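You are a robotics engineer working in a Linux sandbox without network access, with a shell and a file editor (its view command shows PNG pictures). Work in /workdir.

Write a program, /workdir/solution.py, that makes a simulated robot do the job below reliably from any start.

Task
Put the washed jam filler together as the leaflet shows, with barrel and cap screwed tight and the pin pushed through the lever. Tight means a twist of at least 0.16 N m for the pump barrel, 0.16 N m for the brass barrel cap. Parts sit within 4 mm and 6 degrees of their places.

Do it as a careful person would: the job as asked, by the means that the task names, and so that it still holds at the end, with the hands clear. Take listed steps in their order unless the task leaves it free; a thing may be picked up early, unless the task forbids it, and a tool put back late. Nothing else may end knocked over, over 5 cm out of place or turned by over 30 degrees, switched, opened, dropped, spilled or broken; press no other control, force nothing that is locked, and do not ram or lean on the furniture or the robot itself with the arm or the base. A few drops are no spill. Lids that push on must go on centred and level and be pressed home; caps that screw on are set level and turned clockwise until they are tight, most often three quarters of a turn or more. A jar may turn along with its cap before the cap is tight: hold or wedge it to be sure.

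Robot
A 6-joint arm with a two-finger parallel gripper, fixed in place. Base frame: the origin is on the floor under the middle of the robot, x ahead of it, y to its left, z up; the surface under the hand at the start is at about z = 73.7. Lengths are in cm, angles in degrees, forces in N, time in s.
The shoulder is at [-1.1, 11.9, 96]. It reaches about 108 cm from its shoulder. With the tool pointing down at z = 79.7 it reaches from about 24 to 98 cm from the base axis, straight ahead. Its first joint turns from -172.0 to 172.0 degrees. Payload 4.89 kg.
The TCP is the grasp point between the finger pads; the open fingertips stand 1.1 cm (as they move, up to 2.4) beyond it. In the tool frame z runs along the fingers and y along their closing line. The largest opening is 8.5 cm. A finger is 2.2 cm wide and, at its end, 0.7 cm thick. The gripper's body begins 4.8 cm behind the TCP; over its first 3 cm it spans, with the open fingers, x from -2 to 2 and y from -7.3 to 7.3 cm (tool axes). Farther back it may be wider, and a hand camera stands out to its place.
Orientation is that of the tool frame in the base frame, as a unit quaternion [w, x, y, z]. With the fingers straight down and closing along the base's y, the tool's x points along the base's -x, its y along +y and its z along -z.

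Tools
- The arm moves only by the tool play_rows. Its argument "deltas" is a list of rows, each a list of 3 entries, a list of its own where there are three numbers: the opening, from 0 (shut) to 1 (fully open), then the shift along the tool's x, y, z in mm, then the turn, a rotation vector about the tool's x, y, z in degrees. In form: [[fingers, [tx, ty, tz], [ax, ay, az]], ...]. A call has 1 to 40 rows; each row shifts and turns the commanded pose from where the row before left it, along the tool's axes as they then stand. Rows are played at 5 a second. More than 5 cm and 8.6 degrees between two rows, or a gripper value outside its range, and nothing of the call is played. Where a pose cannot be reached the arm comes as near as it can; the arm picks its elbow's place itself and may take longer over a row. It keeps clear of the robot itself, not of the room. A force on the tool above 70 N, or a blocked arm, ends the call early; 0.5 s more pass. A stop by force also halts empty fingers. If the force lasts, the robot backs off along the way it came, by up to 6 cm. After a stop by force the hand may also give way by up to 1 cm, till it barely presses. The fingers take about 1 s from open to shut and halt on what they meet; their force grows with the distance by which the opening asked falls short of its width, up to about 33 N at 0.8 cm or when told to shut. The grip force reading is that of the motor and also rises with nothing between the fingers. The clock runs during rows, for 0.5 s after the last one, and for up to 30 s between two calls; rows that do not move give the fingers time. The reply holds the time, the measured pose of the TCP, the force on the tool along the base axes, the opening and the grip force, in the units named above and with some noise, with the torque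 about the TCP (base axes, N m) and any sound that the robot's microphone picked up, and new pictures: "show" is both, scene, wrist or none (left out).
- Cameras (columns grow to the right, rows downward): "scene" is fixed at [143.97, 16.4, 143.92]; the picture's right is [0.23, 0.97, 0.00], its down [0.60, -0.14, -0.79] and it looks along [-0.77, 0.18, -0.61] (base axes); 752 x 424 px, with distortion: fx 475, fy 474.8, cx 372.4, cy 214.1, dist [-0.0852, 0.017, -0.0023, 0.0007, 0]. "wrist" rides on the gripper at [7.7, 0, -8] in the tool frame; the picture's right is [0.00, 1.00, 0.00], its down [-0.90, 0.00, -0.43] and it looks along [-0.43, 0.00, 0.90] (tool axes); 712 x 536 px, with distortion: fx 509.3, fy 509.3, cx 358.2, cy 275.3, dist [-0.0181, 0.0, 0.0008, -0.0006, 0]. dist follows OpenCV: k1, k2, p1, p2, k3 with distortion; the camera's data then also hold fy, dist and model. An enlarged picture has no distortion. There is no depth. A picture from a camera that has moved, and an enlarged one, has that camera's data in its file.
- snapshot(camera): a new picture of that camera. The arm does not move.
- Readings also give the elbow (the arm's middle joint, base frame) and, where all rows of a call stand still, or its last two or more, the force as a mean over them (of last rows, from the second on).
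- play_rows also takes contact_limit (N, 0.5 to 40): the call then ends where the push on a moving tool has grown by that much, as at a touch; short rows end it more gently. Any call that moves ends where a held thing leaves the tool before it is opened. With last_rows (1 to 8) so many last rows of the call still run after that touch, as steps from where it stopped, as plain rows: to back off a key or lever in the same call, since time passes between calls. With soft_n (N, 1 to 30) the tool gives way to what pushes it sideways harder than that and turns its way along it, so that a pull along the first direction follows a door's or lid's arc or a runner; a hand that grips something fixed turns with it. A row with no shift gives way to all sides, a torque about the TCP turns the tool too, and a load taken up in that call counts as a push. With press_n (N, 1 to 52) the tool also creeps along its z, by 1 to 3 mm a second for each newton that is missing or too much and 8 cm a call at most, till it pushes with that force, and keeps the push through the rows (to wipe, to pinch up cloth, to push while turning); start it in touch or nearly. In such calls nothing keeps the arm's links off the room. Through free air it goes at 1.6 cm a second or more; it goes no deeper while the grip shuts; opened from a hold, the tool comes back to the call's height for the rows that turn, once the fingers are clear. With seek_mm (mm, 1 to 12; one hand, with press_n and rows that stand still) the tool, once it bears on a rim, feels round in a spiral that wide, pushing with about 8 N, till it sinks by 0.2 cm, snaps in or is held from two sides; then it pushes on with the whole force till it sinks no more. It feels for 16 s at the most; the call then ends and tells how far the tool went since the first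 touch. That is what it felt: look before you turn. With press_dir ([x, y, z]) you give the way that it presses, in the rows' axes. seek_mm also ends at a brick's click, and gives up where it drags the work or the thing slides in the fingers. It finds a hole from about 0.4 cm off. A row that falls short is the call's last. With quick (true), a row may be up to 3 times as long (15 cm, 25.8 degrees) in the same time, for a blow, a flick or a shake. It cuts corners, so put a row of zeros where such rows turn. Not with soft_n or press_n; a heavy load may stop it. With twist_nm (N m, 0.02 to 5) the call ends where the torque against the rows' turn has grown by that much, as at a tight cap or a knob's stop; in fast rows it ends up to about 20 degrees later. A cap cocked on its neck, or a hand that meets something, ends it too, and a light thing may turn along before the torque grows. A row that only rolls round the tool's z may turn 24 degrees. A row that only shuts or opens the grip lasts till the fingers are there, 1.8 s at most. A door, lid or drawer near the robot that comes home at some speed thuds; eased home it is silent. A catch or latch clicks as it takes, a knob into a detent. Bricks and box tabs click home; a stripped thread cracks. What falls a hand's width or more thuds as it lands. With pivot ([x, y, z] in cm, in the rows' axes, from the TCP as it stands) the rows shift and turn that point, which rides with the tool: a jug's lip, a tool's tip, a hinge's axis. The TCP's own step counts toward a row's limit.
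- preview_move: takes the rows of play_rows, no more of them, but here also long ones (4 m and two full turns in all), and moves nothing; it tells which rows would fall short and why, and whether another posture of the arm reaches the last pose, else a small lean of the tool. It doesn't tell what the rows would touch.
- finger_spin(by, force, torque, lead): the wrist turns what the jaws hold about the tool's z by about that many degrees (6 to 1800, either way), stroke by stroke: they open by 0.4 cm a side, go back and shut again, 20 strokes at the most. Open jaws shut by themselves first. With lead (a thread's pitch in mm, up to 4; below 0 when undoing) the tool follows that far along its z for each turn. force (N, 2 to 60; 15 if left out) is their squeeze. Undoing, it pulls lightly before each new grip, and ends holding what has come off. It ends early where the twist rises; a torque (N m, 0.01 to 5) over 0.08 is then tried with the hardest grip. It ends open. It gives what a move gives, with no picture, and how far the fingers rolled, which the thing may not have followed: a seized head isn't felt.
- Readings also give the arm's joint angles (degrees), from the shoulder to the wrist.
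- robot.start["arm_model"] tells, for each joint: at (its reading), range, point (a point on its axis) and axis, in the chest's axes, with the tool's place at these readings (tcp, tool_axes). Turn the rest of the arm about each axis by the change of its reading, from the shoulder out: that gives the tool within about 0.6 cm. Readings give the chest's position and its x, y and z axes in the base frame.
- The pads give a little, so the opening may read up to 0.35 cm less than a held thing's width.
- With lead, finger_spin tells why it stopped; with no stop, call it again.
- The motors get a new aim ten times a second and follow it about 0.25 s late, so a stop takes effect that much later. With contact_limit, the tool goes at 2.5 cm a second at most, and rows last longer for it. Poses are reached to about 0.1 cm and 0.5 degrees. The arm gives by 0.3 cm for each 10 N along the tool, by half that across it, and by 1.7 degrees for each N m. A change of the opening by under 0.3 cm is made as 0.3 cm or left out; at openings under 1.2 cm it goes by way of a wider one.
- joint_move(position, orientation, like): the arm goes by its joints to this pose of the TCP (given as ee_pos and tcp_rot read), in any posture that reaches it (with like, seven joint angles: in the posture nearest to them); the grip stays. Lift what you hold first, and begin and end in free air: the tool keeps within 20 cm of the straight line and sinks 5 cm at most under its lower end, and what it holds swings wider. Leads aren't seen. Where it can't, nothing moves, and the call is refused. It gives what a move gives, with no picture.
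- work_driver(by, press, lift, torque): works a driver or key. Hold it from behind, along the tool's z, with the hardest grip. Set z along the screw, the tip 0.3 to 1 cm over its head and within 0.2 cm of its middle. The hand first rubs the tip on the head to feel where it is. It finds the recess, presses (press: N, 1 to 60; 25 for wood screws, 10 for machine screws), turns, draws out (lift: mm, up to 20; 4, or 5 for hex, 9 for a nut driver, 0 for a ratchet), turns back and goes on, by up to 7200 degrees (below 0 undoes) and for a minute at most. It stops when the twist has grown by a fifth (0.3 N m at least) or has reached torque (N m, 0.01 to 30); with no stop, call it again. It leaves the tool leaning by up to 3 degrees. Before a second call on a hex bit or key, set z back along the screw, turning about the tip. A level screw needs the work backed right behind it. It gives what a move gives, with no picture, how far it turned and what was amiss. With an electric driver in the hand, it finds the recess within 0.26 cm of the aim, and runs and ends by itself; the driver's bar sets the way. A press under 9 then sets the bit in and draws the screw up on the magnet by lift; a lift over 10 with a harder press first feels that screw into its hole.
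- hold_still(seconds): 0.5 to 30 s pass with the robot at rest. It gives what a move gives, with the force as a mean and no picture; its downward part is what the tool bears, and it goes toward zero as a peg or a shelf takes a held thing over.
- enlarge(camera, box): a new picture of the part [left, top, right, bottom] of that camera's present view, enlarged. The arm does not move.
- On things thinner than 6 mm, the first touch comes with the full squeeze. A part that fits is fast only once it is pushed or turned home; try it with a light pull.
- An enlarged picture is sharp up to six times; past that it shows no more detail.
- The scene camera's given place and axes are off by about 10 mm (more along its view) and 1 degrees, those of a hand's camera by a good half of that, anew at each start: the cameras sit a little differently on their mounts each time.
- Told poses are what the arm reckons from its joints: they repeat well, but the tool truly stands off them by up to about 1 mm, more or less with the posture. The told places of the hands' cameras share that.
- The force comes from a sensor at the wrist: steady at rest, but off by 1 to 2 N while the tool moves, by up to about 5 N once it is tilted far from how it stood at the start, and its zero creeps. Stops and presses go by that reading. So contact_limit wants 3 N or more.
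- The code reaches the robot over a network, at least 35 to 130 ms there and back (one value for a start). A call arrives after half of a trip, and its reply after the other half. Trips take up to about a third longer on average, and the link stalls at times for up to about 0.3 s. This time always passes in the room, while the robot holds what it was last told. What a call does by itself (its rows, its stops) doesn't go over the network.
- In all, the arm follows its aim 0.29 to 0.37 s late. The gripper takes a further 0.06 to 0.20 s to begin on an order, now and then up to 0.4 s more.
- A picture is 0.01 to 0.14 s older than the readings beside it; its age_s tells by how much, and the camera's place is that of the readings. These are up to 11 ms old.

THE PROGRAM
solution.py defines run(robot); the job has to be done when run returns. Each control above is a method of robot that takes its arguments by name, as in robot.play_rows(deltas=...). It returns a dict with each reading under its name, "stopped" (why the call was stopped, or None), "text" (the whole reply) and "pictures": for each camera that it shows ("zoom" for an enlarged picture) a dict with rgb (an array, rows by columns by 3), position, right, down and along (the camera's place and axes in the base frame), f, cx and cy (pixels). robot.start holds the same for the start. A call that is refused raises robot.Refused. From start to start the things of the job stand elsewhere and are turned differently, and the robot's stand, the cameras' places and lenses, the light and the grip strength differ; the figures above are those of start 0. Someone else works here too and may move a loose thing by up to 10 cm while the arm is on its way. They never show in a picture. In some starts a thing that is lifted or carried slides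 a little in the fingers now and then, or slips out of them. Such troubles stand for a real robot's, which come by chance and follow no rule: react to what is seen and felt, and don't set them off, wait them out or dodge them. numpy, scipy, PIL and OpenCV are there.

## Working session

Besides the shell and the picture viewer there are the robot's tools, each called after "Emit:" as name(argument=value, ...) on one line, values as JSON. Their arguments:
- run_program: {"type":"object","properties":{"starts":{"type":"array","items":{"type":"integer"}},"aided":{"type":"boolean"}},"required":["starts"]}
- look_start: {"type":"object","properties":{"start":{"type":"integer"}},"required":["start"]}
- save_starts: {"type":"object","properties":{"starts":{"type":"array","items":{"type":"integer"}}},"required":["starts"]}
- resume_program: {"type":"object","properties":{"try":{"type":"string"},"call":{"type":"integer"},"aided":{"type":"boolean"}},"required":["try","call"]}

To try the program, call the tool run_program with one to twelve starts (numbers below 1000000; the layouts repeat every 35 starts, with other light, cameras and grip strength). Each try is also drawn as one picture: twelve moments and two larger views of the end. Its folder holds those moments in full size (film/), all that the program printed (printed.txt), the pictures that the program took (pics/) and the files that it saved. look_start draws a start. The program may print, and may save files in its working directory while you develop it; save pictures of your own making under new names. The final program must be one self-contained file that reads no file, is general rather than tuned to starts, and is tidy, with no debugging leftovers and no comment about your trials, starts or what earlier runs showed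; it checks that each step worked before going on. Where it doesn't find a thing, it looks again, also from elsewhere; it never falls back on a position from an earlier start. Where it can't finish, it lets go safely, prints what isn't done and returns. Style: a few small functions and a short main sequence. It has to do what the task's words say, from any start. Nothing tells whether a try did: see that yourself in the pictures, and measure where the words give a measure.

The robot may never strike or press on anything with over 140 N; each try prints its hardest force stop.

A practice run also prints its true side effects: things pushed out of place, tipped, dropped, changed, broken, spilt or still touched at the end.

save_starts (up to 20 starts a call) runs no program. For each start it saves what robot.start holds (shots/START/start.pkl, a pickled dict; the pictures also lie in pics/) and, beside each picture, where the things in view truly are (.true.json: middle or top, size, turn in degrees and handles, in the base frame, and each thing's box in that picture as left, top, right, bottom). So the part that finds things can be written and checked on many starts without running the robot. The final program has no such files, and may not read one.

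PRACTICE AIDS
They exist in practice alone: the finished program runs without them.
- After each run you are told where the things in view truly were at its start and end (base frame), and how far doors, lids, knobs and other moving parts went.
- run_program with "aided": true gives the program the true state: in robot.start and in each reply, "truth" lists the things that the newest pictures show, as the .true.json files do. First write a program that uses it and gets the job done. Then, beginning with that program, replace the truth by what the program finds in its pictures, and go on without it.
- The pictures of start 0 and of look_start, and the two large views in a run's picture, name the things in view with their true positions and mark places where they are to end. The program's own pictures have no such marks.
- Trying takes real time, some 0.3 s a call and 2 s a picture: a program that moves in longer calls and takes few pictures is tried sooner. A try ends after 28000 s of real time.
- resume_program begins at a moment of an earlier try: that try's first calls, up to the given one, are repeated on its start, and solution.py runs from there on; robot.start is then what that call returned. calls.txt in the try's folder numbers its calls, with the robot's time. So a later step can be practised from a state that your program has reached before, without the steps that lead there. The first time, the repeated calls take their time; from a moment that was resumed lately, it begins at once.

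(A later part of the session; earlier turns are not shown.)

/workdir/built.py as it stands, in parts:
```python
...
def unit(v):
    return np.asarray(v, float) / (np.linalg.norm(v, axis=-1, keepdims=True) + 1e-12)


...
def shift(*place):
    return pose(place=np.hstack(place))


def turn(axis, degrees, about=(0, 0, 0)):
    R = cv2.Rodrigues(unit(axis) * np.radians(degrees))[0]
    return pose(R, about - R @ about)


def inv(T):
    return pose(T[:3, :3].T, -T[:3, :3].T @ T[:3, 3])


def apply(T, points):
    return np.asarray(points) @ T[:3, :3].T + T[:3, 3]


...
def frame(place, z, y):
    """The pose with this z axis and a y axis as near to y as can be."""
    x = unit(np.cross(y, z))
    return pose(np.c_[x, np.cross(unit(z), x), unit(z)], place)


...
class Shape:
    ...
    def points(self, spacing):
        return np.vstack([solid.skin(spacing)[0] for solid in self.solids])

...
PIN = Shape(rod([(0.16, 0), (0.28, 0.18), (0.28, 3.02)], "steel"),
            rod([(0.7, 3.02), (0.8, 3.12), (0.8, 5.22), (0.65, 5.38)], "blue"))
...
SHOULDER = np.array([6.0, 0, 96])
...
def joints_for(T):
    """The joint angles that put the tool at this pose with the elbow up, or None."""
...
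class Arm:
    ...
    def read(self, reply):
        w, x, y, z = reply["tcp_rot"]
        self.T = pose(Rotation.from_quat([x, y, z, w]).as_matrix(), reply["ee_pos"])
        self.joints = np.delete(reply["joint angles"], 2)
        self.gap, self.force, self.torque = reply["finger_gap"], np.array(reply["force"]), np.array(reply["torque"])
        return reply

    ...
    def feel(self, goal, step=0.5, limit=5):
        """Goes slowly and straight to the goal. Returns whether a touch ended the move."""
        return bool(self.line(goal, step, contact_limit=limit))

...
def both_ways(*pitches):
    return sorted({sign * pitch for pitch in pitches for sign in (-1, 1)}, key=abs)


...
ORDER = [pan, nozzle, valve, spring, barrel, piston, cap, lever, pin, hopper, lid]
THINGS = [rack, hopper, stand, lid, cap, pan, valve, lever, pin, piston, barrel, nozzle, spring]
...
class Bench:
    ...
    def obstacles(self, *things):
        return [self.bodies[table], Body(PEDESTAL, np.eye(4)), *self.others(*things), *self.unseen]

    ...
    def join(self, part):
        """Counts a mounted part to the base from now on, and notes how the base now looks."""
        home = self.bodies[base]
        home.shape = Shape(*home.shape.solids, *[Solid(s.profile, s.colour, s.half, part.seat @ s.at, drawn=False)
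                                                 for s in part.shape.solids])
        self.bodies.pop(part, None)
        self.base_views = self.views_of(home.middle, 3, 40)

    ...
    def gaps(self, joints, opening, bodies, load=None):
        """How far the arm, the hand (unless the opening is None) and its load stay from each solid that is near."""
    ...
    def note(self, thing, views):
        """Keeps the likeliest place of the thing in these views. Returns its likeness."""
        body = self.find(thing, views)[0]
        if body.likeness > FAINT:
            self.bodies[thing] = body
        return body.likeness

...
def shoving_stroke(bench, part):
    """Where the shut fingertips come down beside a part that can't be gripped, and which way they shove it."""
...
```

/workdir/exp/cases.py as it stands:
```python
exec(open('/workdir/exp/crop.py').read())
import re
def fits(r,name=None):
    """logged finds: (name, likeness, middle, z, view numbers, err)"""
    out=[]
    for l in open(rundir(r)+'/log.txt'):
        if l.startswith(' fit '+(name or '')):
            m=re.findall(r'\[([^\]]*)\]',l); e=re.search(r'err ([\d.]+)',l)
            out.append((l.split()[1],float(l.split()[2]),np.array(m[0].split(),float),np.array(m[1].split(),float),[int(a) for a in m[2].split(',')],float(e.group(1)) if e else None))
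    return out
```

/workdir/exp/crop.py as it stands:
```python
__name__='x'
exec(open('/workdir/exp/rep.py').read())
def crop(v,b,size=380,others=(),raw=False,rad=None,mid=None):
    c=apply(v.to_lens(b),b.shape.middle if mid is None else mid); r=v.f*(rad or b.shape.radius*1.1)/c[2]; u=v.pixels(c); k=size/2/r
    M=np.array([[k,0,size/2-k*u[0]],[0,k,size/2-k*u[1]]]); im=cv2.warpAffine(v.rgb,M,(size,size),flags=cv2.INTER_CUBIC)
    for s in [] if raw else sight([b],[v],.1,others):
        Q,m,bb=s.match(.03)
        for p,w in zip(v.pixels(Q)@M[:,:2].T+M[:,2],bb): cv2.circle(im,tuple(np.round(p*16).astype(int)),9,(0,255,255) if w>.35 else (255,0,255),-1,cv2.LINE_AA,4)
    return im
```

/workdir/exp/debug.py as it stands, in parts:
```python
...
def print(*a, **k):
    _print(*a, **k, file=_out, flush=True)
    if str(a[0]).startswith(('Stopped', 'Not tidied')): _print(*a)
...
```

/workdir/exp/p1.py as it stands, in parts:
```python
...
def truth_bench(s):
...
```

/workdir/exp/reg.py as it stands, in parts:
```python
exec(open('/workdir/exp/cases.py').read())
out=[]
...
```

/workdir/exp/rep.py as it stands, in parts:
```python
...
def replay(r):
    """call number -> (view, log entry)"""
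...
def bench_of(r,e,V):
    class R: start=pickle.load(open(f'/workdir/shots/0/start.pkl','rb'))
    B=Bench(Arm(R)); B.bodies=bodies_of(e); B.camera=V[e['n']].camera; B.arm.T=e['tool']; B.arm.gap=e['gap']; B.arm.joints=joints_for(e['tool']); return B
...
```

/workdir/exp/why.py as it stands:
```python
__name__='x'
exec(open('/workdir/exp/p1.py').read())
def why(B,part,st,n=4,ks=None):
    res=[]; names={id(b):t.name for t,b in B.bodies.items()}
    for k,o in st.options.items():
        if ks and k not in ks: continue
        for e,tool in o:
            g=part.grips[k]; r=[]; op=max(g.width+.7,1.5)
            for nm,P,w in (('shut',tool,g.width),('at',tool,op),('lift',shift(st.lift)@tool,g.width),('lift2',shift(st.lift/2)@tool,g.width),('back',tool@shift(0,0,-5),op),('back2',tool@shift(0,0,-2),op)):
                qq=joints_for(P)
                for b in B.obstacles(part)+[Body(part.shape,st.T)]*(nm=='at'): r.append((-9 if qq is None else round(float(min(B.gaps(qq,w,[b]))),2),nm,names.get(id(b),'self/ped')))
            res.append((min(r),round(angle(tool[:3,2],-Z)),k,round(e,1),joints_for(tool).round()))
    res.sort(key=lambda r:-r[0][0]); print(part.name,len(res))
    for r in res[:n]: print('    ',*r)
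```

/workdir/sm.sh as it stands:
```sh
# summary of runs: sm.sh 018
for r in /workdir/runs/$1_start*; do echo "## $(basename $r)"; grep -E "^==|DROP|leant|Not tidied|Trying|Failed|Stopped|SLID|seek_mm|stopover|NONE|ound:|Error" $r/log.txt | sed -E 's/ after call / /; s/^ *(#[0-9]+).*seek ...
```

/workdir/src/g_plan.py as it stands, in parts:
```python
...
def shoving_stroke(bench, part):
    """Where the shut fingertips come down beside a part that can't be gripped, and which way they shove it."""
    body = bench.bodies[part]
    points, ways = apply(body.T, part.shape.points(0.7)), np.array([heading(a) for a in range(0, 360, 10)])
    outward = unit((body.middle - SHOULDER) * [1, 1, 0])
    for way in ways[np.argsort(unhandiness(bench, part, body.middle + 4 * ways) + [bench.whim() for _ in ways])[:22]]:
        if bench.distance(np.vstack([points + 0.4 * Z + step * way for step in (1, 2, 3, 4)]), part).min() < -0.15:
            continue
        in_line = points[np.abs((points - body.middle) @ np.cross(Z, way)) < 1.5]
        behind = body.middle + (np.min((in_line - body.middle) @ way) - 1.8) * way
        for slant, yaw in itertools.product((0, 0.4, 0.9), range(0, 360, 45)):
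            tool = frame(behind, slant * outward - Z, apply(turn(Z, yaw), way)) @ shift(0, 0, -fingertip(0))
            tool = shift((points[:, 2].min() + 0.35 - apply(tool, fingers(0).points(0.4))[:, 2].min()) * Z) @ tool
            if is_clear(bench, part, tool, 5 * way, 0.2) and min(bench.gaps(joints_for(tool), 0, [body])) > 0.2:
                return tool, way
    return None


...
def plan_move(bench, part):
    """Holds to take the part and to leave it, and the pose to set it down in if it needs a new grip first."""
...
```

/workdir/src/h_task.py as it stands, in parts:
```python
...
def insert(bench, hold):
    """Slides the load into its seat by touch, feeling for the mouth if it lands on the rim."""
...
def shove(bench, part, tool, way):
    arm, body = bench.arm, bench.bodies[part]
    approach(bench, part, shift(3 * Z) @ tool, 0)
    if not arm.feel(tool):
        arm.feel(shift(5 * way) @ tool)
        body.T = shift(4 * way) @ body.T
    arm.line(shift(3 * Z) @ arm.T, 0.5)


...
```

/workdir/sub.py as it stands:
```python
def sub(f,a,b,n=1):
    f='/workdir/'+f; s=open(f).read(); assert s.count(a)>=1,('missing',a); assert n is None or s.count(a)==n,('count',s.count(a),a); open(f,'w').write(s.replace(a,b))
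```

```bash
cd /workdir && cat > /tmp/t.py <<'E'
exec(open('/workdir/exp/why.py').read())
B=truth_bench(12)
for p in ORDER[:8]: B.join(p)
body=B.bodies[pin]; print(body.middle, apply(inv(B.bodies[table].T),body.middle), apply(body.T,PIN.points(.7))[:,2].min(), B.bodies[table].T[2,3])
_c=is_clear; N=[0]
def is_clear(bench,part,tool,way,margin):
    N[0]+=1
    if N[0]<25 and N[0]%4==1:
        qs=[joints_for(shift(m)@tool) for m in (3*Z,0*Z,way)]; print(tool[:3,3],[q is not None and round(min(bench.gaps(q,0,bench.obstacles(part))),2) for q in qs], qs[1] is not None and min(bench.gaps(qs[1],0,[body])))
    return _c(bench,part,tool,way,margin)
print(shoving_stroke(B,pin),N)
E
python3 /tmp/t.py
```

```text
[55.4  85.2  74.78] [-12.26 -29.2    0.78] 74.04552459831356 74.0
[55.83 87.63 76.71] [False, False, False] False
[55.83 87.63 76.71] [False, False, False] False
[55.4  86.88 76.94] [np.float64(1.64), np.float64(-0.38), np.float64(-2.29)] 0.15999999046325683
[55.4  86.88 76.94] [np.float64(1.64), np.float64(-0.38), np.float64(-2.29)] 0.15999999046325683
[55.05 86.29 76.87] [np.float64(-5.25), np.float64(-5.25), np.float64(-3.95)] 0.0679999828338623
[55.05 86.29 76.87] [np.float64(-5.25), np.float64(-5.25), np.float64(-3.95)] 0.0679999828338623
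None [528]
```

```bash
cd /workdir && cat > /tmp/e3.py <<'E'
import sys; sys.path.insert(0,'/workdir')
from sub import sub
sub('src/g_plan.py','''    outward = unit((body.middle - SHOULDER) * [1, 1, 0])
''','''    outward = unit((body.middle - SHOULDER) * [1, 1, 0])
    axes = [-Z] + [apply(turn(Z, aside), slant * outward) - Z for slant in (0.25, 0.4, 0.7) for aside in both_ways(0, 45)]
''')
sub('src/g_plan.py','''        for slant, yaw in itertools.product((0, 0.4, 0.9), range(0, 360, 45)):
            tool = frame(behind, slant * outward - Z, apply''','''        for axis, yaw in itertools.product(axes, range(0, 360, 45)):
            tool = frame(behind, axis, apply''')
sub('src/g_plan.py','''@ way) - 1.8) * way''','''@ way) - 2) * way''')
sub('src/g_plan.py','''tool, 5 * way, 0.2)''','''tool, 4.5 * way, 0.2)''')
sub('src/h_task.py','''        arm.feel(shift(5 * way) @ tool)
        body.T = shift(4 * way) @ body.T''','''        arm.feel(shift(4.5 * way) @ tool)
        body.T = shift(3.5 * way) @ body.T''')
E
python3 /tmp/e3.py; cat > /tmp/t.py <<'E'
exec(open('/workdir/exp/why.py').read())
B=truth_bench(12)
for p in ORDER[:8]: B.join(p)
t=time.time(); tool,way=shoving_stroke(B,pin); print(way,tool[:3,2],time.time()-t)
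B.bodies[pin].T=shift(3.5*way)@B.bodies[pin].T; m=plan_move(B,pin); print(m and m.cost, apply(inv(B.bodies[table].T),B.bodies[pin].middle))
E
python3 /tmp/t.py; ./build.sh exp/debug.py
```

```text
[-0.17 -0.98  0.  ] [-0.15  0.55 -0.82] 0.1143639087677002
3.634346763165806 [-11.96 -25.72   0.78]
1833 solution.py
```

Emit:
run_program(starts=[37,38,40,43,45,47,49,51,53,54,39,14], aided=true)

```text
start 37: the program ran to its end; ended at 1356 s after 543 calls; force stops 0; side effects: none; picture: runs/020_start37/film.png
truly, at the start (base frame, cm): jam filler base middle [34.9, 68.2, 82.4], turned 178.0 degrees; black drip pan middle [6.8, 52.5, 74.1], turned -79.0 degrees; filling nozzle middle [52.4, 65.4, 74.4], turned -95.0 degrees; red valve middle [20.2, 77.2, 74.8], turned -89.0 degrees; pump spring middle [10.3, 72.0, 75.0], turned -77.0 degrees; white piston middle [-0.5, 64.6, 76.1], turned -41.0 degrees; pump lever middle [65.2, 77.4, 74.5], turned 55.0 degrees; pivot pin middle [60.8, 58.0, 74.0], turned 165.0 degrees; jam hopper middle [46.7, 38.9, 79.2], turned 153.0 degrees; orange hopper lid middle [75.4, 44.5, 74.9], turned -166.0 degrees; pump barrel middle [19.7, 64.6, 75.7], turned 41.0 degrees; brass barrel cap middle [3.1, 72.9, 74.1], turned 103.0 degrees; jam filler leaflet middle [3.5, 36.5, 86.5], turned 180.0 degrees
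truly, at the end (base frame, cm): jam filler base middle [34.9, 68.2, 82.4], turned 178.0 degrees; black drip pan middle [33.3, 78.0, 75.3], turned -2.0 degrees; filling nozzle middle [33.3, 76.3, 77.7], turned 177.0 degrees; white piston middle [32.9, 67.9, 86.9], turned -68.0 degrees; pump lever middle [33.1, 67.8, 90.3], turned 178.0 degrees; pivot pin middle [40.4, 68.5, 90.3], turned 177.0 degrees; jam hopper middle [32.6, 58.4, 85.3], turned 178.0 degrees; orange hopper lid middle [32.5, 58.4, 92.2], turned -125.0 degrees; pump barrel middle [32.9, 67.9, 82.8], turned 166.0 degrees; brass barrel cap middle [32.9, 67.9, 86.1], turned 75.0 degrees; green hopper stand middle [50.3, 57.5, 73.9], turned 170.0 degrees; green drying rack middle [56.4, 74.9, 74.6], turned 179.0 degrees

start 38: the program ran to its end; ended at 1246 s after 491 calls; force stops 0; side effects: none; picture: runs/020_start38/film.png
truly, at the start (base frame, cm): jam filler base middle [17.1, 72.9, 83.1], turned -173.0 degrees; black drip pan middle [-5.9, 84.7, 74.8], turned 142.0 degrees; filling nozzle middle [33.9, 92.2, 75.1], turned -71.0 degrees; red valve middle [3.7, 77.7, 75.5], turned 136.0 degrees; pump spring middle [4.0, 62.5, 75.7], turned 154.0 degrees; white piston middle [-2.8, 75.2, 76.7], turned 86.0 degrees; pump lever middle [49.5, 77.6, 75.2], turned -157.0 degrees; pivot pin middle [56.9, 87.6, 74.7], turned 16.0 degrees; jam hopper middle [43.0, 54.4, 78.2], turned 49.0 degrees; orange hopper lid middle [54.6, 61.8, 75.6], turned 109.0 degrees; pump barrel middle [-4.2, 65.7, 76.4], turned -111.0 degrees; brass barrel cap middle [-17.0, 75.6, 74.8], turned -29.0 degrees; jam filler leaflet middle [-3.6, 45.5, 87.2], turned -176.0 degrees
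truly, at the end (base frame, cm): jam filler base middle [17.1, 73.0, 83.1], turned -173.0 degrees; black drip pan middle [14.1, 82.3, 76.0], turned -174.0 degrees; filling nozzle middle [14.2, 80.7, 78.3], turned -175.0 degrees; white piston middle [15.2, 72.3, 87.5], turned 74.0 degrees; pump lever middle [15.4, 72.4, 91.0], turned -173.0 degrees; pivot pin middle [22.5, 74.1, 91.0], turned -173.0 degrees; jam hopper middle [16.3, 63.0, 85.9], turned 162.0 degrees; orange hopper lid middle [16.2, 63.0, 92.9], turned 129.0 degrees; pump barrel middle [15.2, 72.4, 83.5], turned 16.0 degrees; brass barrel cap middle [15.2, 72.4, 86.7], turned -58.0 degrees; green hopper stand middle [36.0, 64.0, 74.6], turned -169.0 degrees; green drying rack middle [41.3, 80.4, 75.2], turned -176.0 degrees

start 40: the program ran to its end; ended at 1642 s after 598 calls; force stops 0; side effects: none; picture: runs/020_start40/film.png
truly, at the start (base frame, cm): jam filler base middle [36.3, 58.8, 82.4], turned 177.0 degrees; black drip pan middle [-2.5, 55.3, 74.1], turned -97.0 degrees; filling nozzle middle [56.7, 60.6, 74.9], turned -5.0 degrees; red valve middle [8.4, 64.7, 74.8], turned -94.0 degrees; pump spring middle [6.5, 51.2, 75.0], turned -130.0 degrees; white piston middle [18.7, 46.5, 76.0], turned 149.0 degrees; pump lever middle [78.9, 59.7, 74.5], turned -46.0 degrees; pivot pin middle [68.4, 74.2, 74.0], turned -96.0 degrees; jam hopper middle [52.8, 41.7, 79.7], turned 169.0 degrees; orange hopper lid middle [74.1, 42.1, 74.9], turned 4.0 degrees; pump barrel middle [15.0, 60.0, 75.7], turned 88.0 degrees; brass barrel cap middle [12.9, 74.4, 74.1], turned -72.0 degrees; jam filler leaflet middle [4.7, 33.7, 86.5], turned 173.0 degrees; green hopper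 stand middle [52.8, 41.7, 73.9], turned 169.0 degrees
truly, at the end (base frame, cm): jam filler base middle [36.3, 58.8, 82.4], turned 177.0 degrees; black drip pan middle [34.8, 68.7, 75.3], turned 177.0 degrees; filling nozzle middle [34.6, 67.0, 77.6], turned 179.0 degrees; white piston middle [34.2, 58.6, 86.8], turned 142.0 degrees; pump lever middle [34.4, 58.5, 90.3], turned 178.0 degrees; pivot pin middle [41.8, 59.1, 90.3], turned 175.0 degrees; jam hopper middle [33.8, 49.1, 85.2], turned -165.0 degrees; orange hopper lid middle [33.8, 49.2, 92.2], turned 31.0 degrees; pump barrel middle [34.2, 58.6, 82.7], turned -159.0 degrees; brass barrel cap middle [34.2, 58.6, 86.0], turned -94.0 degrees; jam filler leaflet middle [4.6, 33.2, 86.5], turned 173.0 degrees

start 43: the program did not end by itself; ended at 65 s after 31 calls; force stops 0; side effects: none; picture: runs/020_start43/film.png
truly, at the start (base frame, cm): jam filler base middle [33.5, 65.5, 84.1], turned 180.0 degrees; black drip pan middle [8.0, 55.9, 75.8], turned 137.0 degrees; filling nozzle middle [53.0, 71.2, 76.0], turned -62.0 degrees; red valve middle [20.4, 62.5, 76.5], turned 60.0 degrees; pump spring middle [13.0, 70.9, 76.7], turned -23.0 degrees; white piston middle [0.3, 68.4, 77.8], turned -161.0 degrees; pump lever middle [76.1, 62.1, 76.2], turned -21.0 degrees; pivot pin middle [78.7, 75.1, 75.7], turned -62.0 degrees; jam hopper middle [40.7, 40.3, 80.9], turned -22.0 degrees; orange hopper lid middle [75.1, 47.9, 76.6], turned -172.0 degrees; pump barrel middle [-3.2, 57.3, 77.4], turned 146.0 degrees; brass barrel cap middle [19.9, 82.0, 75.8], turned -43.0 degrees; green hopper stand middle [51.3, 50.9, 75.6], turned 176.0 degrees; jam filler leaflet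 middle [4.2, 36.2, 88.2], turned 177.0 degrees
truly, at the end (base frame, cm): jam filler base middle [33.5, 65.5, 84.1], turned 180.0 degrees; black drip pan middle [8.0, 55.9, 75.8], turned 137.0 degrees; filling nozzle middle [53.0, 71.2, 76.0], turned -62.0 degrees; red valve middle [20.4, 62.5, 76.5], turned 60.0 degrees; pump spring middle [13.0, 70.9, 76.7], turned -23.0 degrees; white piston middle [0.3, 68.4, 77.8], turned -161.0 degrees; pump lever middle [76.1, 62.1, 76.2], turned -21.0 degrees; pivot pin middle [78.7, 75.1, 75.7], turned -62.0 degrees; jam hopper middle [40.7, 40.3, 80.9], turned -22.0 degrees; orange hopper lid middle [75.1, 47.9, 76.6], turned -172.0 degrees; pump barrel middle [-3.2, 57.3, 77.4], turned 146.0 degrees; brass barrel cap middle [19.9, 82.0, 75.8], turned -43.0 degrees; green hopper stand middle [51.3, 50.9, 75.6], turned 176.0 degrees; green drying rack middle [65.7, 67.1, 76.2], turned 179.0 degrees; jam filler leaflet middle [4.2, 36.2, 88.2], turned 177.0 degrees

start 45: the program ran to its end; ended at 1273 s after 493 calls; force stops 0; side effects: none; picture: runs/020_start45/film.png
truly, at the start (base frame, cm): jam filler base middle [59.1, 51.7, 84.0], turned -41.0 degrees; black drip pan middle [35.0, 57.7, 75.8], turned 50.0 degrees; filling nozzle middle [80.4, 47.0, 76.0], turned 56.0 degrees; red valve middle [38.7, 50.9, 76.5], turned 3.0 degrees; pump spring middle [47.0, 73.3, 76.7], turned -41.0 degrees; white piston middle [24.5, 54.5, 77.7], turned -162.0 degrees; pump lever middle [96.0, 21.9, 75.8], turned 23.0 degrees; pivot pin middle [75.7, 24.4, 75.7], turned 12.0 degrees; jam hopper middle [45.0, 23.7, 80.9], turned 83.0 degrees; orange hopper lid middle [73.7, 8.4, 76.5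], turned 112.0 degrees; pump barrel middle [35.0, 75.4, 77.3], turned 60.0 degrees; brass barrel cap middle [43.3, 63.3, 75.7], turned -12.0 degrees; green hopper stand middle [52.4, 22.3, 75.6], turned 115.0 degrees; jam filler leaflet middle [13.2, 42.6, 88.1], turned 139.0 degrees
truly, at the end (base frame, cm): jam filler base middle [59.1, 51.6, 84.0], turned -41.0 degrees; black drip pan middle [54.2, 43.1, 77.0], turned -41.0 degrees; filling nozzle middle [55.4, 44.3, 79.3], turned -41.0 degrees; white piston middle [60.8, 50.6, 88.5], turned 172.0 degrees; pump lever middle [60.8, 50.7, 91.9], turned -42.0 degrees; pivot pin middle [54.7, 54.9, 91.9], turned 139.0 degrees; jam hopper middle [67.1, 57.6, 86.9], turned 100.0 degrees; orange hopper lid middle [67.1, 57.6, 93.8], turned 152.0 degrees; pump barrel middle [60.9, 50.6, 84.4], turned -141.0 degrees; brass barrel cap middle [60.9, 50.6, 87.7], turned -39.0 degrees; green drying rack middle [85.6, 33.0, 76.2], turned 148.0 degrees

start 47: the program ran to its end; ended at 1475 s after 566 calls; force stops 0; side effects: none; picture: runs/020_start47/film.png
truly, at the start (base frame, cm): jam filler base middle [34.7, 65.3, 82.9], turned 177.0 degrees; black drip pan middle [14.4, 58.3, 74.6], turned -1.0 degrees; filling nozzle middle [49.6, 75.2, 74.9], turned -10.0 degrees; red valve middle [9.8, 74.5, 75.3], turned -138.0 degrees; pump spring middle [5.6, 65.9, 75.5], turned -108.0 degrees; white piston middle [14.7, 85.0, 76.6], turned -19.0 degrees; pump lever middle [69.6, 78.1, 75.0], turned -156.0 degrees; pivot pin middle [55.4, 85.2, 74.5], turned 71.0 degrees; jam hopper middle [53.8, 41.8, 79.7], turned 84.0 degrees; orange hopper lid middle [77.7, 44.8, 75.4], turned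 179.0 degrees; pump barrel middle [18.8, 72.7, 76.2], turned 156.0 degrees; brass barrel cap middle [7.4, 83.0, 74.6], turned -178.0 degrees; jam filler leaflet middle [7.8, 41.3, 87.0], turned 173.0 degrees
truly, at the end (base frame, cm): jam filler base middle [34.6, 65.3, 82.9], turned 177.0 degrees; black drip pan middle [33.1, 75.1, 75.8], turned -3.0 degrees; filling nozzle middle [33.1, 73.5, 78.1], turned 176.0 degrees; white piston middle [32.6, 65.1, 87.4], turned -35.0 degrees; pump lever middle [39.7, 77.0, 75.6], turned 95.0 degrees; pivot pin middle [40.2, 65.5, 90.8], turned 177.0 degrees; jam hopper middle [32.0, 55.6, 85.7], turned 110.0 degrees; orange hopper lid middle [32.1, 55.6, 92.7], turned -145.0 degrees; pump barrel middle [32.6, 65.1, 83.3], turned 178.0 degrees; brass barrel cap middle [32.6, 65.1, 86.5], turned 154.0 degrees; jam filler leaflet middle [7.6, 40.6, 87.0], turned 175.0 degrees

start 49: the program ran to its end; ended at 1301 s after 492 calls; force stops 0; side effects: none; picture: runs/020_start49/film.png
truly, at the start (base frame, cm): jam filler base middle [31.4, 77.5, 83.7], turned -178.0 degrees; black drip pan middle [-9.0, 70.5, 75.4], turned 159.0 degrees; filling nozzle middle [28.9, 52.5, 75.7], turned 16.0 degrees; red valve middle [1.2, 88.4, 76.1], turned 137.0 degrees; pump spring middle [11.8, 80.3, 76.3], turned -111.0 degrees; white piston middle [11.5, 87.7, 77.4], turned -116.0 degrees; pump lever middle [70.7, 75.1, 75.8], turned 155.0 degrees; pivot pin middle [62.9, 85.8, 75.9], turned 117.0 degrees; jam hopper middle [40.8, 47.7, 80.5], turned -174.0 degrees; orange hopper lid middle [59.2, 49.1, 76.2], turned -92.0 degrees; pump barrel middle [11.5, 70.1, 77.0], turned -175.0 degrees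; brass barrel cap middle [0.3, 81.6, 75.4], turned -162.0 degrees; jam filler leaflet middle [0.9, 48.1, 87.8], turned 179.0 degrees
truly, at the end (base frame, cm): jam filler base middle [31.3, 77.5, 83.7], turned -178.0 degrees; black drip pan middle [29.0, 87.1, 76.6], turned -179.0 degrees; filling nozzle middle [29.0, 85.4, 78.9], turned -178.0 degrees; white piston middle [29.3, 77.1, 88.2], turned -131.0 degrees; pump lever middle [29.6, 76.8, 91.6], turned -176.0 degrees; pivot pin middle [62.9, 85.8, 75.9], turned 117.0 degrees; jam hopper middle [40.8, 47.7, 80.5], turned -174.0 degrees; orange hopper lid middle [59.2, 49.1, 76.2], turned -92.0 degrees; pump barrel middle [29.3, 77.1, 84.1], turned 127.0 degrees; brass barrel cap middle [29.3, 77.1, 87.3], turned 165.0 degrees; jam filler leaflet middle [0.8, 48.2, 87.8], turned 178.0 degrees
Stopped: there is no way to grip the pin. Not fitted: pin, hopper, lid.

start 51: the program ran to its end; ended at 1492 s after 545 calls; force stops 0; side effects: none; picture: runs/020_start51/film.png
truly, at the start (base frame, cm): jam filler base middle [22.5, 72.6, 84.0], turned -1.0 degrees; black drip pan middle [2.3, 60.8, 75.7], turned -146.0 degrees; filling nozzle middle [46.7, 91.1, 76.0], turned -97.0 degrees; red valve middle [35.6, 79.9, 76.4], turned -176.0 degrees; pump spring middle [20.0, 93.5, 76.6], turned 124.0 degrees; white piston middle [-1.2, 70.3, 77.6], turned -72.0 degrees; pump lever middle [60.0, 75.0, 76.1], turned -10.0 degrees; pivot pin middle [36.9, 71.9, 75.6], turned -152.0 degrees; jam hopper middle [41.7, 57.3, 80.8], turned 21.0 degrees; orange hopper lid middle [59.6, 56.0, 76.5], turned -119.0 degrees; pump barrel middle [5.1, 90.9, 77.3], turned -150.0 degrees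; brass barrel cap middle [1.2, 81.6, 75.7], turned 102.0 degrees
truly, at the end (base frame, cm): jam filler base middle [22.5, 72.6, 84.0], turned -1.0 degrees; black drip pan middle [24.4, 62.8, 76.9], turned 179.0 degrees; filling nozzle middle [24.3, 64.5, 79.2], turned -3.0 degrees; white piston middle [24.5, 72.9, 88.4], turned -90.0 degrees; pump lever middle [24.3, 72.8, 91.9], turned -2.0 degrees; pivot pin middle [17.0, 72.2, 91.9], turned 1.0 degrees; jam hopper middle [24.7, 82.3, 86.8], turned 44.0 degrees; orange hopper lid middle [24.6, 82.2, 93.8], turned -83.0 degrees; pump barrel middle [24.5, 72.9, 84.4], turned -12.0 degrees; brass barrel cap middle [24.5, 72.9, 87.6], turned 81.0 degrees; jam filler leaflet middle [-6.9, 44.8, 88.1], turned -180.0 degrees

start 53: the program ran to its end; ended at 1489 s after 577 calls; force stops 0; side effects: none; picture: runs/020_start53/film.png
truly, at the start (base frame, cm): jam filler base middle [31.6, 65.6, 83.9], turned 173.0 degrees; black drip pan middle [-2.3, 60.2, 75.6], turned 84.0 degrees; filling nozzle middle [48.6, 70.2, 75.9], turned 77.0 degrees; red valve middle [15.9, 69.1, 76.3], turned -133.0 degrees; pump spring middle [12.6, 77.8, 76.5], turned 44.0 degrees; white piston middle [8.9, 65.4, 77.5], turned -47.0 degrees; pump lever middle [68.5, 61.7, 75.5], turned -164.0 degrees; pivot pin middle [57.4, 60.1, 75.5], turned -71.0 degrees; jam hopper middle [42.6, 39.5, 80.7], turned 142.0 degrees; orange hopper lid middle [66.2, 49.0, 76.4], turned -21.0 degrees; pump barrel middle [12.5, 56.4, 77.2], turned -72.0 degrees; brass barrel cap middle [-3.6, 71.2, 75.6], turned -142.0 degrees; jam filler leaflet middle [1.4, 37.3, 88.0], turned -180.0 degrees; green hopper stand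 middle [50.2, 54.3, 75.4], turned -154.0 degrees
truly, at the end (base frame, cm): jam filler base middle [31.6, 65.7, 83.9], turned 173.0 degrees; black drip pan middle [30.7, 75.6, 76.8], turned -6.0 degrees; filling nozzle middle [30.6, 73.8, 79.1], turned 171.0 degrees; white piston middle [29.6, 65.6, 88.3], turned -56.0 degrees; pump lever middle [29.7, 65.5, 91.8], turned 173.0 degrees; pivot pin middle [37.1, 65.5, 91.8], turned 173.0 degrees; jam hopper middle [28.3, 56.1, 86.7], turned 172.0 degrees; orange hopper lid middle [28.3, 56.2, 93.7], turned 5.0 degrees; pump barrel middle [29.5, 65.5, 84.3], turned -54.0 degrees; brass barrel cap middle [29.5, 65.5, 87.5], turned -178.0 degrees; green hopper stand middle [50.2, 54.3, 75.4], turned -154.0 degrees; green drying rack middle [60.9, 72.6, 76.0], turned -176.0 degrees

start 54: the program ran to its end; ended at 1222 s after 486 calls; force stops 0; side effects: none; picture: runs/020_start54/film.png
truly, at the start (base frame, cm): jam filler base middle [32.8, 72.4, 83.1], turned 174.0 degrees; black drip pan middle [5.9, 82.8, 74.9], turned -43.0 degrees; filling nozzle middle [31.2, 52.3, 75.1], turned -71.0 degrees; red valve middle [21.6, 85.2, 75.6], turned 43.0 degrees; pump spring middle [15.4, 84.9, 75.8], turned 97.0 degrees; white piston middle [17.2, 62.8, 76.8], turned -177.0 degrees; pump lever middle [77.8, 73.4, 75.0], turned 47.0 degrees; pivot pin middle [46.5, 85.8, 74.8], turned -82.0 degrees; jam hopper middle [49.4, 55.0, 80.5], turned 180.0 degrees; orange hopper lid middle [64.1, 51.4, 75.6], turned 87.0 degrees; pump barrel middle [18.9, 77.3, 76.4], turned 158.0 degrees; brass barrel cap middle [-5.4, 77.9, 74.8], turned 126.0 degrees; jam filler leaflet middle [2.8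, 46.5, 87.3], turned 178.0 degrees
truly, at the end (base frame, cm): jam filler base middle [32.8, 72.4, 83.1], turned 174.0 degrees; black drip pan middle [31.9, 82.3, 76.1], turned -6.0 degrees; filling nozzle middle [31.7, 80.6, 78.4], turned 175.0 degrees; white piston middle [30.7, 72.3, 87.6], turned -177.0 degrees; pump lever middle [31.0, 72.3, 91.1], turned 173.0 degrees; pivot pin middle [38.3, 72.4, 91.1], turned 176.0 degrees; jam hopper middle [29.7, 62.8, 86.0], turned -162.0 degrees; orange hopper lid middle [29.7, 62.7, 93.0], turned 108.0 degrees; pump barrel middle [30.8, 72.3, 83.5], turned -168.0 degrees; brass barrel cap middle [30.8, 72.3, 86.8], turned 101.0 degrees; jam filler leaflet middle [2.2, 46.9, 87.3], turned 178.0 degrees

start 39: the program ran to its end; ended at 1141 s after 474 calls; force stops 0; side effects: none; picture: runs/020_start39/film.png
truly, at the start (base frame, cm): jam filler base middle [25.8, 61.5, 82.5], turned 177.0 degrees; black drip pan middle [-6.7, 59.8, 74.2], turned 60.0 degrees; filling nozzle middle [65.6, 69.9, 74.4], turned -17.0 degrees; red valve middle [37.9, 57.9, 74.9], turned 110.0 degrees; pump spring middle [21.0, 35.6, 75.1], turned 53.0 degrees; white piston middle [11.7, 58.9, 76.2], turned -5.0 degrees; pump lever middle [52.1, 70.5, 74.9], turned 106.0 degrees; pivot pin middle [40.0, 68.5, 74.1], turned 43.0 degrees; jam hopper middle [45.2, 37.8, 79.3], turned 86.0 degrees; orange hopper lid middle [62.6, 46.3, 75.0], turned -135.0 degrees; pump barrel middle [9.3, 73.2, 75.8], turned -110.0 degrees; brass barrel cap middle [-11.8, 68.6, 74.2], turned 86.0 degrees; green hopper stand middle [42.7, 49.3, 74.0], turned 177.0 degrees
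truly, at the end (base frame, cm): jam filler base middle [25.8, 61.5, 82.5], turned 177.0 degrees; black drip pan middle [24.2, 71.3, 75.4], turned -3.0 degrees; filling nozzle middle [24.2, 69.6, 77.7], turned 121.0 degrees; white piston middle [23.7, 61.2, 87.0], turned -15.0 degrees; pump lever middle [24.0, 61.3, 90.4], turned 176.0 degrees; pivot pin middle [31.3, 61.8, 90.4], turned 176.0 degrees; jam hopper middle [23.3, 51.8, 85.3], turned 111.0 degrees; orange hopper lid middle [23.3, 51.8, 92.3], turned -102.0 degrees; pump barrel middle [23.8, 61.2, 82.9], turned 16.0 degrees; brass barrel cap middle [23.8, 61.2, 86.1], turned 56.0 degrees; green hopper stand middle [42.7, 49.3, 74.0], turned 177.0 degrees; green drying rack middle [52.9, 68.1, 74.6], turned 170.0 degrees

start 14: the program ran to its end; ended at 1589 s after 606 calls; force stops 0; side effects: none; picture: runs/020_start14/film.png
truly, at the start (base frame, cm): jam filler base middle [31.4, 77.5, 83.2], turned -178.0 degrees; black drip pan middle [-9.0, 70.5, 75.0], turned 159.0 degrees; filling nozzle middle [28.9, 52.5, 75.2], turned 16.0 degrees; red valve middle [1.2, 88.4, 75.7], turned 137.0 degrees; pump spring middle [11.8, 80.3, 75.9], turned -111.0 degrees; white piston middle [11.5, 87.7, 76.9], turned -116.0 degrees; pump lever middle [70.7, 75.1, 75.4], turned 155.0 degrees; pivot pin middle [62.9, 85.8, 75.4], turned 117.0 degrees; jam hopper middle [40.8, 47.7, 80.1], turned -174.0 degrees; orange hopper lid middle [59.2, 49.1, 75.7], turned -92.0 degrees; pump barrel middle [11.5, 70.1, 76.5], turned -175.0 degrees; brass barrel cap middle [0.3, 81.6, 74.9], turned -162.0 degrees; jam filler leaflet middle [0.9, 48.1, 87.3], turned 179.0 degrees
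truly, at the end (base frame, cm): jam filler base middle [31.4, 77.5, 83.2], turned -178.0 degrees; black drip pan middle [29.1, 87.2, 76.2], turned 1.0 degrees; filling nozzle middle [29.1, 85.4, 78.5], turned -178.0 degrees; white piston middle [29.4, 77.1, 87.7], turned -129.0 degrees; pump lever middle [29.6, 77.2, 91.1], turned -179.0 degrees; pivot pin middle [36.8, 78.1, 91.1], turned -172.0 degrees; jam hopper middle [29.6, 67.5, 86.1], turned -158.0 degrees; orange hopper lid middle [29.7, 67.4, 93.0], turned -59.0 degrees; pump barrel middle [29.4, 77.0, 83.6], turned 27.0 degrees; brass barrel cap middle [29.4, 77.0, 86.9], turned -179.0 degrees; jam filler leaflet middle [0.3, 47.7, 87.3], turned 179.0 degrees
```

```bash
cd /workdir; ./sm.sh 020 | sed -E 's/\|(pan|nozzle|valve|spring|barrel|piston|cap|lever|pin|hopper|lid) [0-9]+/ \1/g'; tail -n 5 runs/020_start43/log.txt | cut -c1-200; cat runs/020_start43/printed.txt | tail -5; tail -n 2 runs/020_start43/calls.txt
```

```text
## 020_start14
pan 37|drip pan gone. nozzle valve spring barrel|stopover piston cap lever|NONE|#395 SEEK the tool went since the first touch: [0.02, 0.09, -0.22] stopped in row 8: it sank and bears again,  pin|NONE|stopover|fingers missed the leaflet.|2x NONE|Trying again: there is no way to grip the pin.|NONE|stopover|2x NONE|Trying again: there is no way to grip the pin.|2x NONE|Trying again: there is no way to grip the pin.|6x NONE|stopover hopper lid|
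## 020_start37
pan 37 nozzle|nozzle did not come up. valve spring barrel|2x stopover|SLID 0.82 [-0.25 -0.07  0.03] [ 0.2  1.8 -0.2] 0.4s piston cap lever pin hopper lid|arm did not arrive (stopped in row 8: the held thing left the tool; the commanded pose is now the measured one|
## 020_start38
pan 37 nozzle valve spring barrel|2x stopover piston cap lever|SLID 0.88 [ 0.12 -0.05  0.45] [0.  4.8 0.4] 0.5s pin|stopover hopper lid|
## 020_start39
pan 37 nozzle valve spring|spring gone.|Trying again: there is no clear way for the arm. barrel|stopover piston cap lever pin|#407 SEEK the tool went since the first touch: [-0.02, -0.01, -0.09] stopped in row 8: it sank and bears again hopper lid|
## 020_start40
pan 37 nozzle valve spring|SLID 0.80 [-0.07  0.01  0.05] [  0.1 -13.7   0. ] 0.4s|#137 SEEK the tool went since the first touch: [-0.17, 0.11, -0.7] stopped in row 8: it sank and bears again, |#147 SEEK the tool went since the first touch: [-0.2, 0.15, -0.68] stopped in row 8: it sank and bears again,  barrel|stopover|barrel gone.|stopover piston cap lever|SLID 0.88 [-0.04 -0.05  0.41] [-0.8  4.4 -0.8] 0.5s pin|NONE|fingers missed the leaflet.|NONE|fingers missed the leaflet.|NONE hopper lid|2x leaflet gone.|
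## 020_start43

## 020_start45
pan 37 nozzle valve spring barrel|2x stopover|barrel did not come up.|arm did not arrive (None).|stopover piston cap lever pin hopper lid|
## 020_start47
pan 37 nozzle valve spring barrel|stopover piston cap lever|NONE|stopover|SLID 0.88 [ 0.05 -0.03  0.86] [0.1 8.3 0.2] 0.4s pin|2x NONE|stopover|#485 SEEK the tool went since the first touch: [-0.03, 0.0, -0.07] stopped in row 8: it sank and bears again,  hopper lid|
## 020_start49
pan 37 nozzle valve spring barrel|stopover piston cap lever|NONE|#410 SEEK the tool went since the first touch: [-0.01, -0.19, -0.2] stopped in row 8: it sank and bears again, pin|2x NONE|Trying again: there is no way to grip the pin.|2x NONE|Trying again: there is no way to grip the pin.|2x NONE|Trying again: there is no way to grip the pin.|2x NONE|Trying again: there is no way to grip the pin.|2x NONE|Trying again: there is no way to grip the pin.|2x NONE|Trying again: there is no way to grip the pin.|2x NONE|Trying again: there is no way to grip the pin.|2x NONE|Trying again: there is no way to grip the pin.|2x NONE|Trying again: there is no way to grip the pin.|2x NONE|Trying again: there is no way to grip the pin.|2x NONE|Trying again: there is no way to grip the pin.|2x NONE|Trying again: there is no way to grip the pin.|2x NONE|Trying again: there is no way to grip the pin.|2x NONE|Trying again: there is no way to grip the pin.|Stopped: there is no way to grip the pin. Not fitted: pin, hopper, lid.|
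## 020_start51
pan 47 nozzle|NONE valve spring|NONE barrel|stopover|#209 LEANT 35|#210 LEANT 34|#211 LEANT 35 piston cap lever pin|Trying again: there is no clear way for the arm. hopper lid|
## 020_start53
pan 41|#60 SEEK the tool went since the first touch: [-0.14, -0.04, -0.32] stopped in row 8: it sank and bears again, nozzle|nozzle did not come up. valve spring barrel|2x stopover piston cap lever|stopover|#453 SEEK the tool went since the first touch: [-0.39, 0.18, -0.32] pin|#484 SEEK the tool went since the first touch: [-0.37, -2.26, 0.07] stopped in row 8: it sank and bears again, hopper lid|lid did not come up.|
## 020_start54
pan 37 nozzle valve spring barrel|stopover piston cap|cap gone. lever|#364 LEANT 7 pin|stopover hopper lid|
  #28 t61 play10  p[41.14, 71.63, 99.68] F[0.0, 0.0, 0.4] M[-0.02, -0.03, 0.01] g8.52/0.2 
  #29 look
  #30 t65 play15  p[40.77, 53.04, 96.25] F[-0.4, -0.2, -0.6] M[0.04, 0.0, -0.01] g8.52/0.1 
  #31 look
 camera [ 0.02  0.07 -1.06] [ 0.08 -0.5  -0.26] hand [-0.08 -0.01 -0.03] base [31.56 65.26 75.08] z[ 0. -0.  1.] x[-1.  0.  0.] [0.85, 0.78, 0.72, 0.78, 0.79]
30 64.9 s play_rows
31 65.0 s enlarge
```

```bash
cd /workdir && free -m | head -2; cat /sys/fs/cgroup/memory.max 2>/dev/null; cat /sys/fs/cgroup/memory.events 2>/dev/null | tr '\n' ' '; ls -l --time-style=full-iso runs/020_start43/ | cut -c30-; ls -l --time-style=full-iso runs/020_start*/calls.txt | cut -c30-; cat > /tmp/t.py <<'E'
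exec(open('/workdir/exp/cases.py').read())
import resource
V,E=replay('020_start37'); e=E[31]; B=bench_of('',e,V); vs=[V[n] for n in sorted(E)[:10]]
for th in THINGS[:3]:
    t=time.time(); B.note(th,vs); print(th.name,time.time()-t,resource.getrusage(0).ru_maxrss/1e3)
E
python3 /tmp/t.py
```

```text
               total        used        free      shared  buff/cache   available
Mem:            3984         352        3602          13         261        3632

576 1970-01-01 00:00:00.000000000 +0000 calls.txt
096 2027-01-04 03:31:09.859160739 +0000 film
382 1970-01-01 00:00:00.000000000 +0000 film.png
996 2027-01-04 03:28:59.003155220 +0000 log.txt
096 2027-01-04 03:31:03.027160451 +0000 pics
  0 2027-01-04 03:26:45.338979036 +0000 printed.txt
119 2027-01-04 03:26:44.998458713 +0000 solution.py
1 1970-01-01 00:00:00.000000000 +0000 runs/020_start14/calls.txt
1 1970-01-01 00:00:00.000000000 +0000 runs/020_start37/calls.txt
1 1970-01-01 00:00:00.000000000 +0000 runs/020_start38/calls.txt
4 1970-01-01 00:00:00.000000000 +0000 runs/020_start39/calls.txt
4 1970-01-01 00:00:00.000000000 +0000 runs/020_start40/calls.txt
6 1970-01-01 00:00:00.000000000 +0000 runs/020_start43/calls.txt
7 1970-01-01 00:00:00.000000000 +0000 runs/020_start45/calls.txt
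5 1970-01-01 00:00:00.000000000 +0000 runs/020_start47/calls.txt
0 1970-01-01 00:00:00.000000000 +0000 runs/020_start49/calls.txt
6 1970-01-01 00:00:00.000000000 +0000 runs/020_start51/calls.txt
8 1970-01-01 00:00:00.000000000 +0000 runs/020_start53/calls.txt
2 1970-01-01 00:00:00.000000000 +0000 runs/020_start54/calls.txt
drying rack 5.638741493225098 380.848
hopper 3.4539124965667725 380.848
hopper stand 1.8273687362670898 380.848
```

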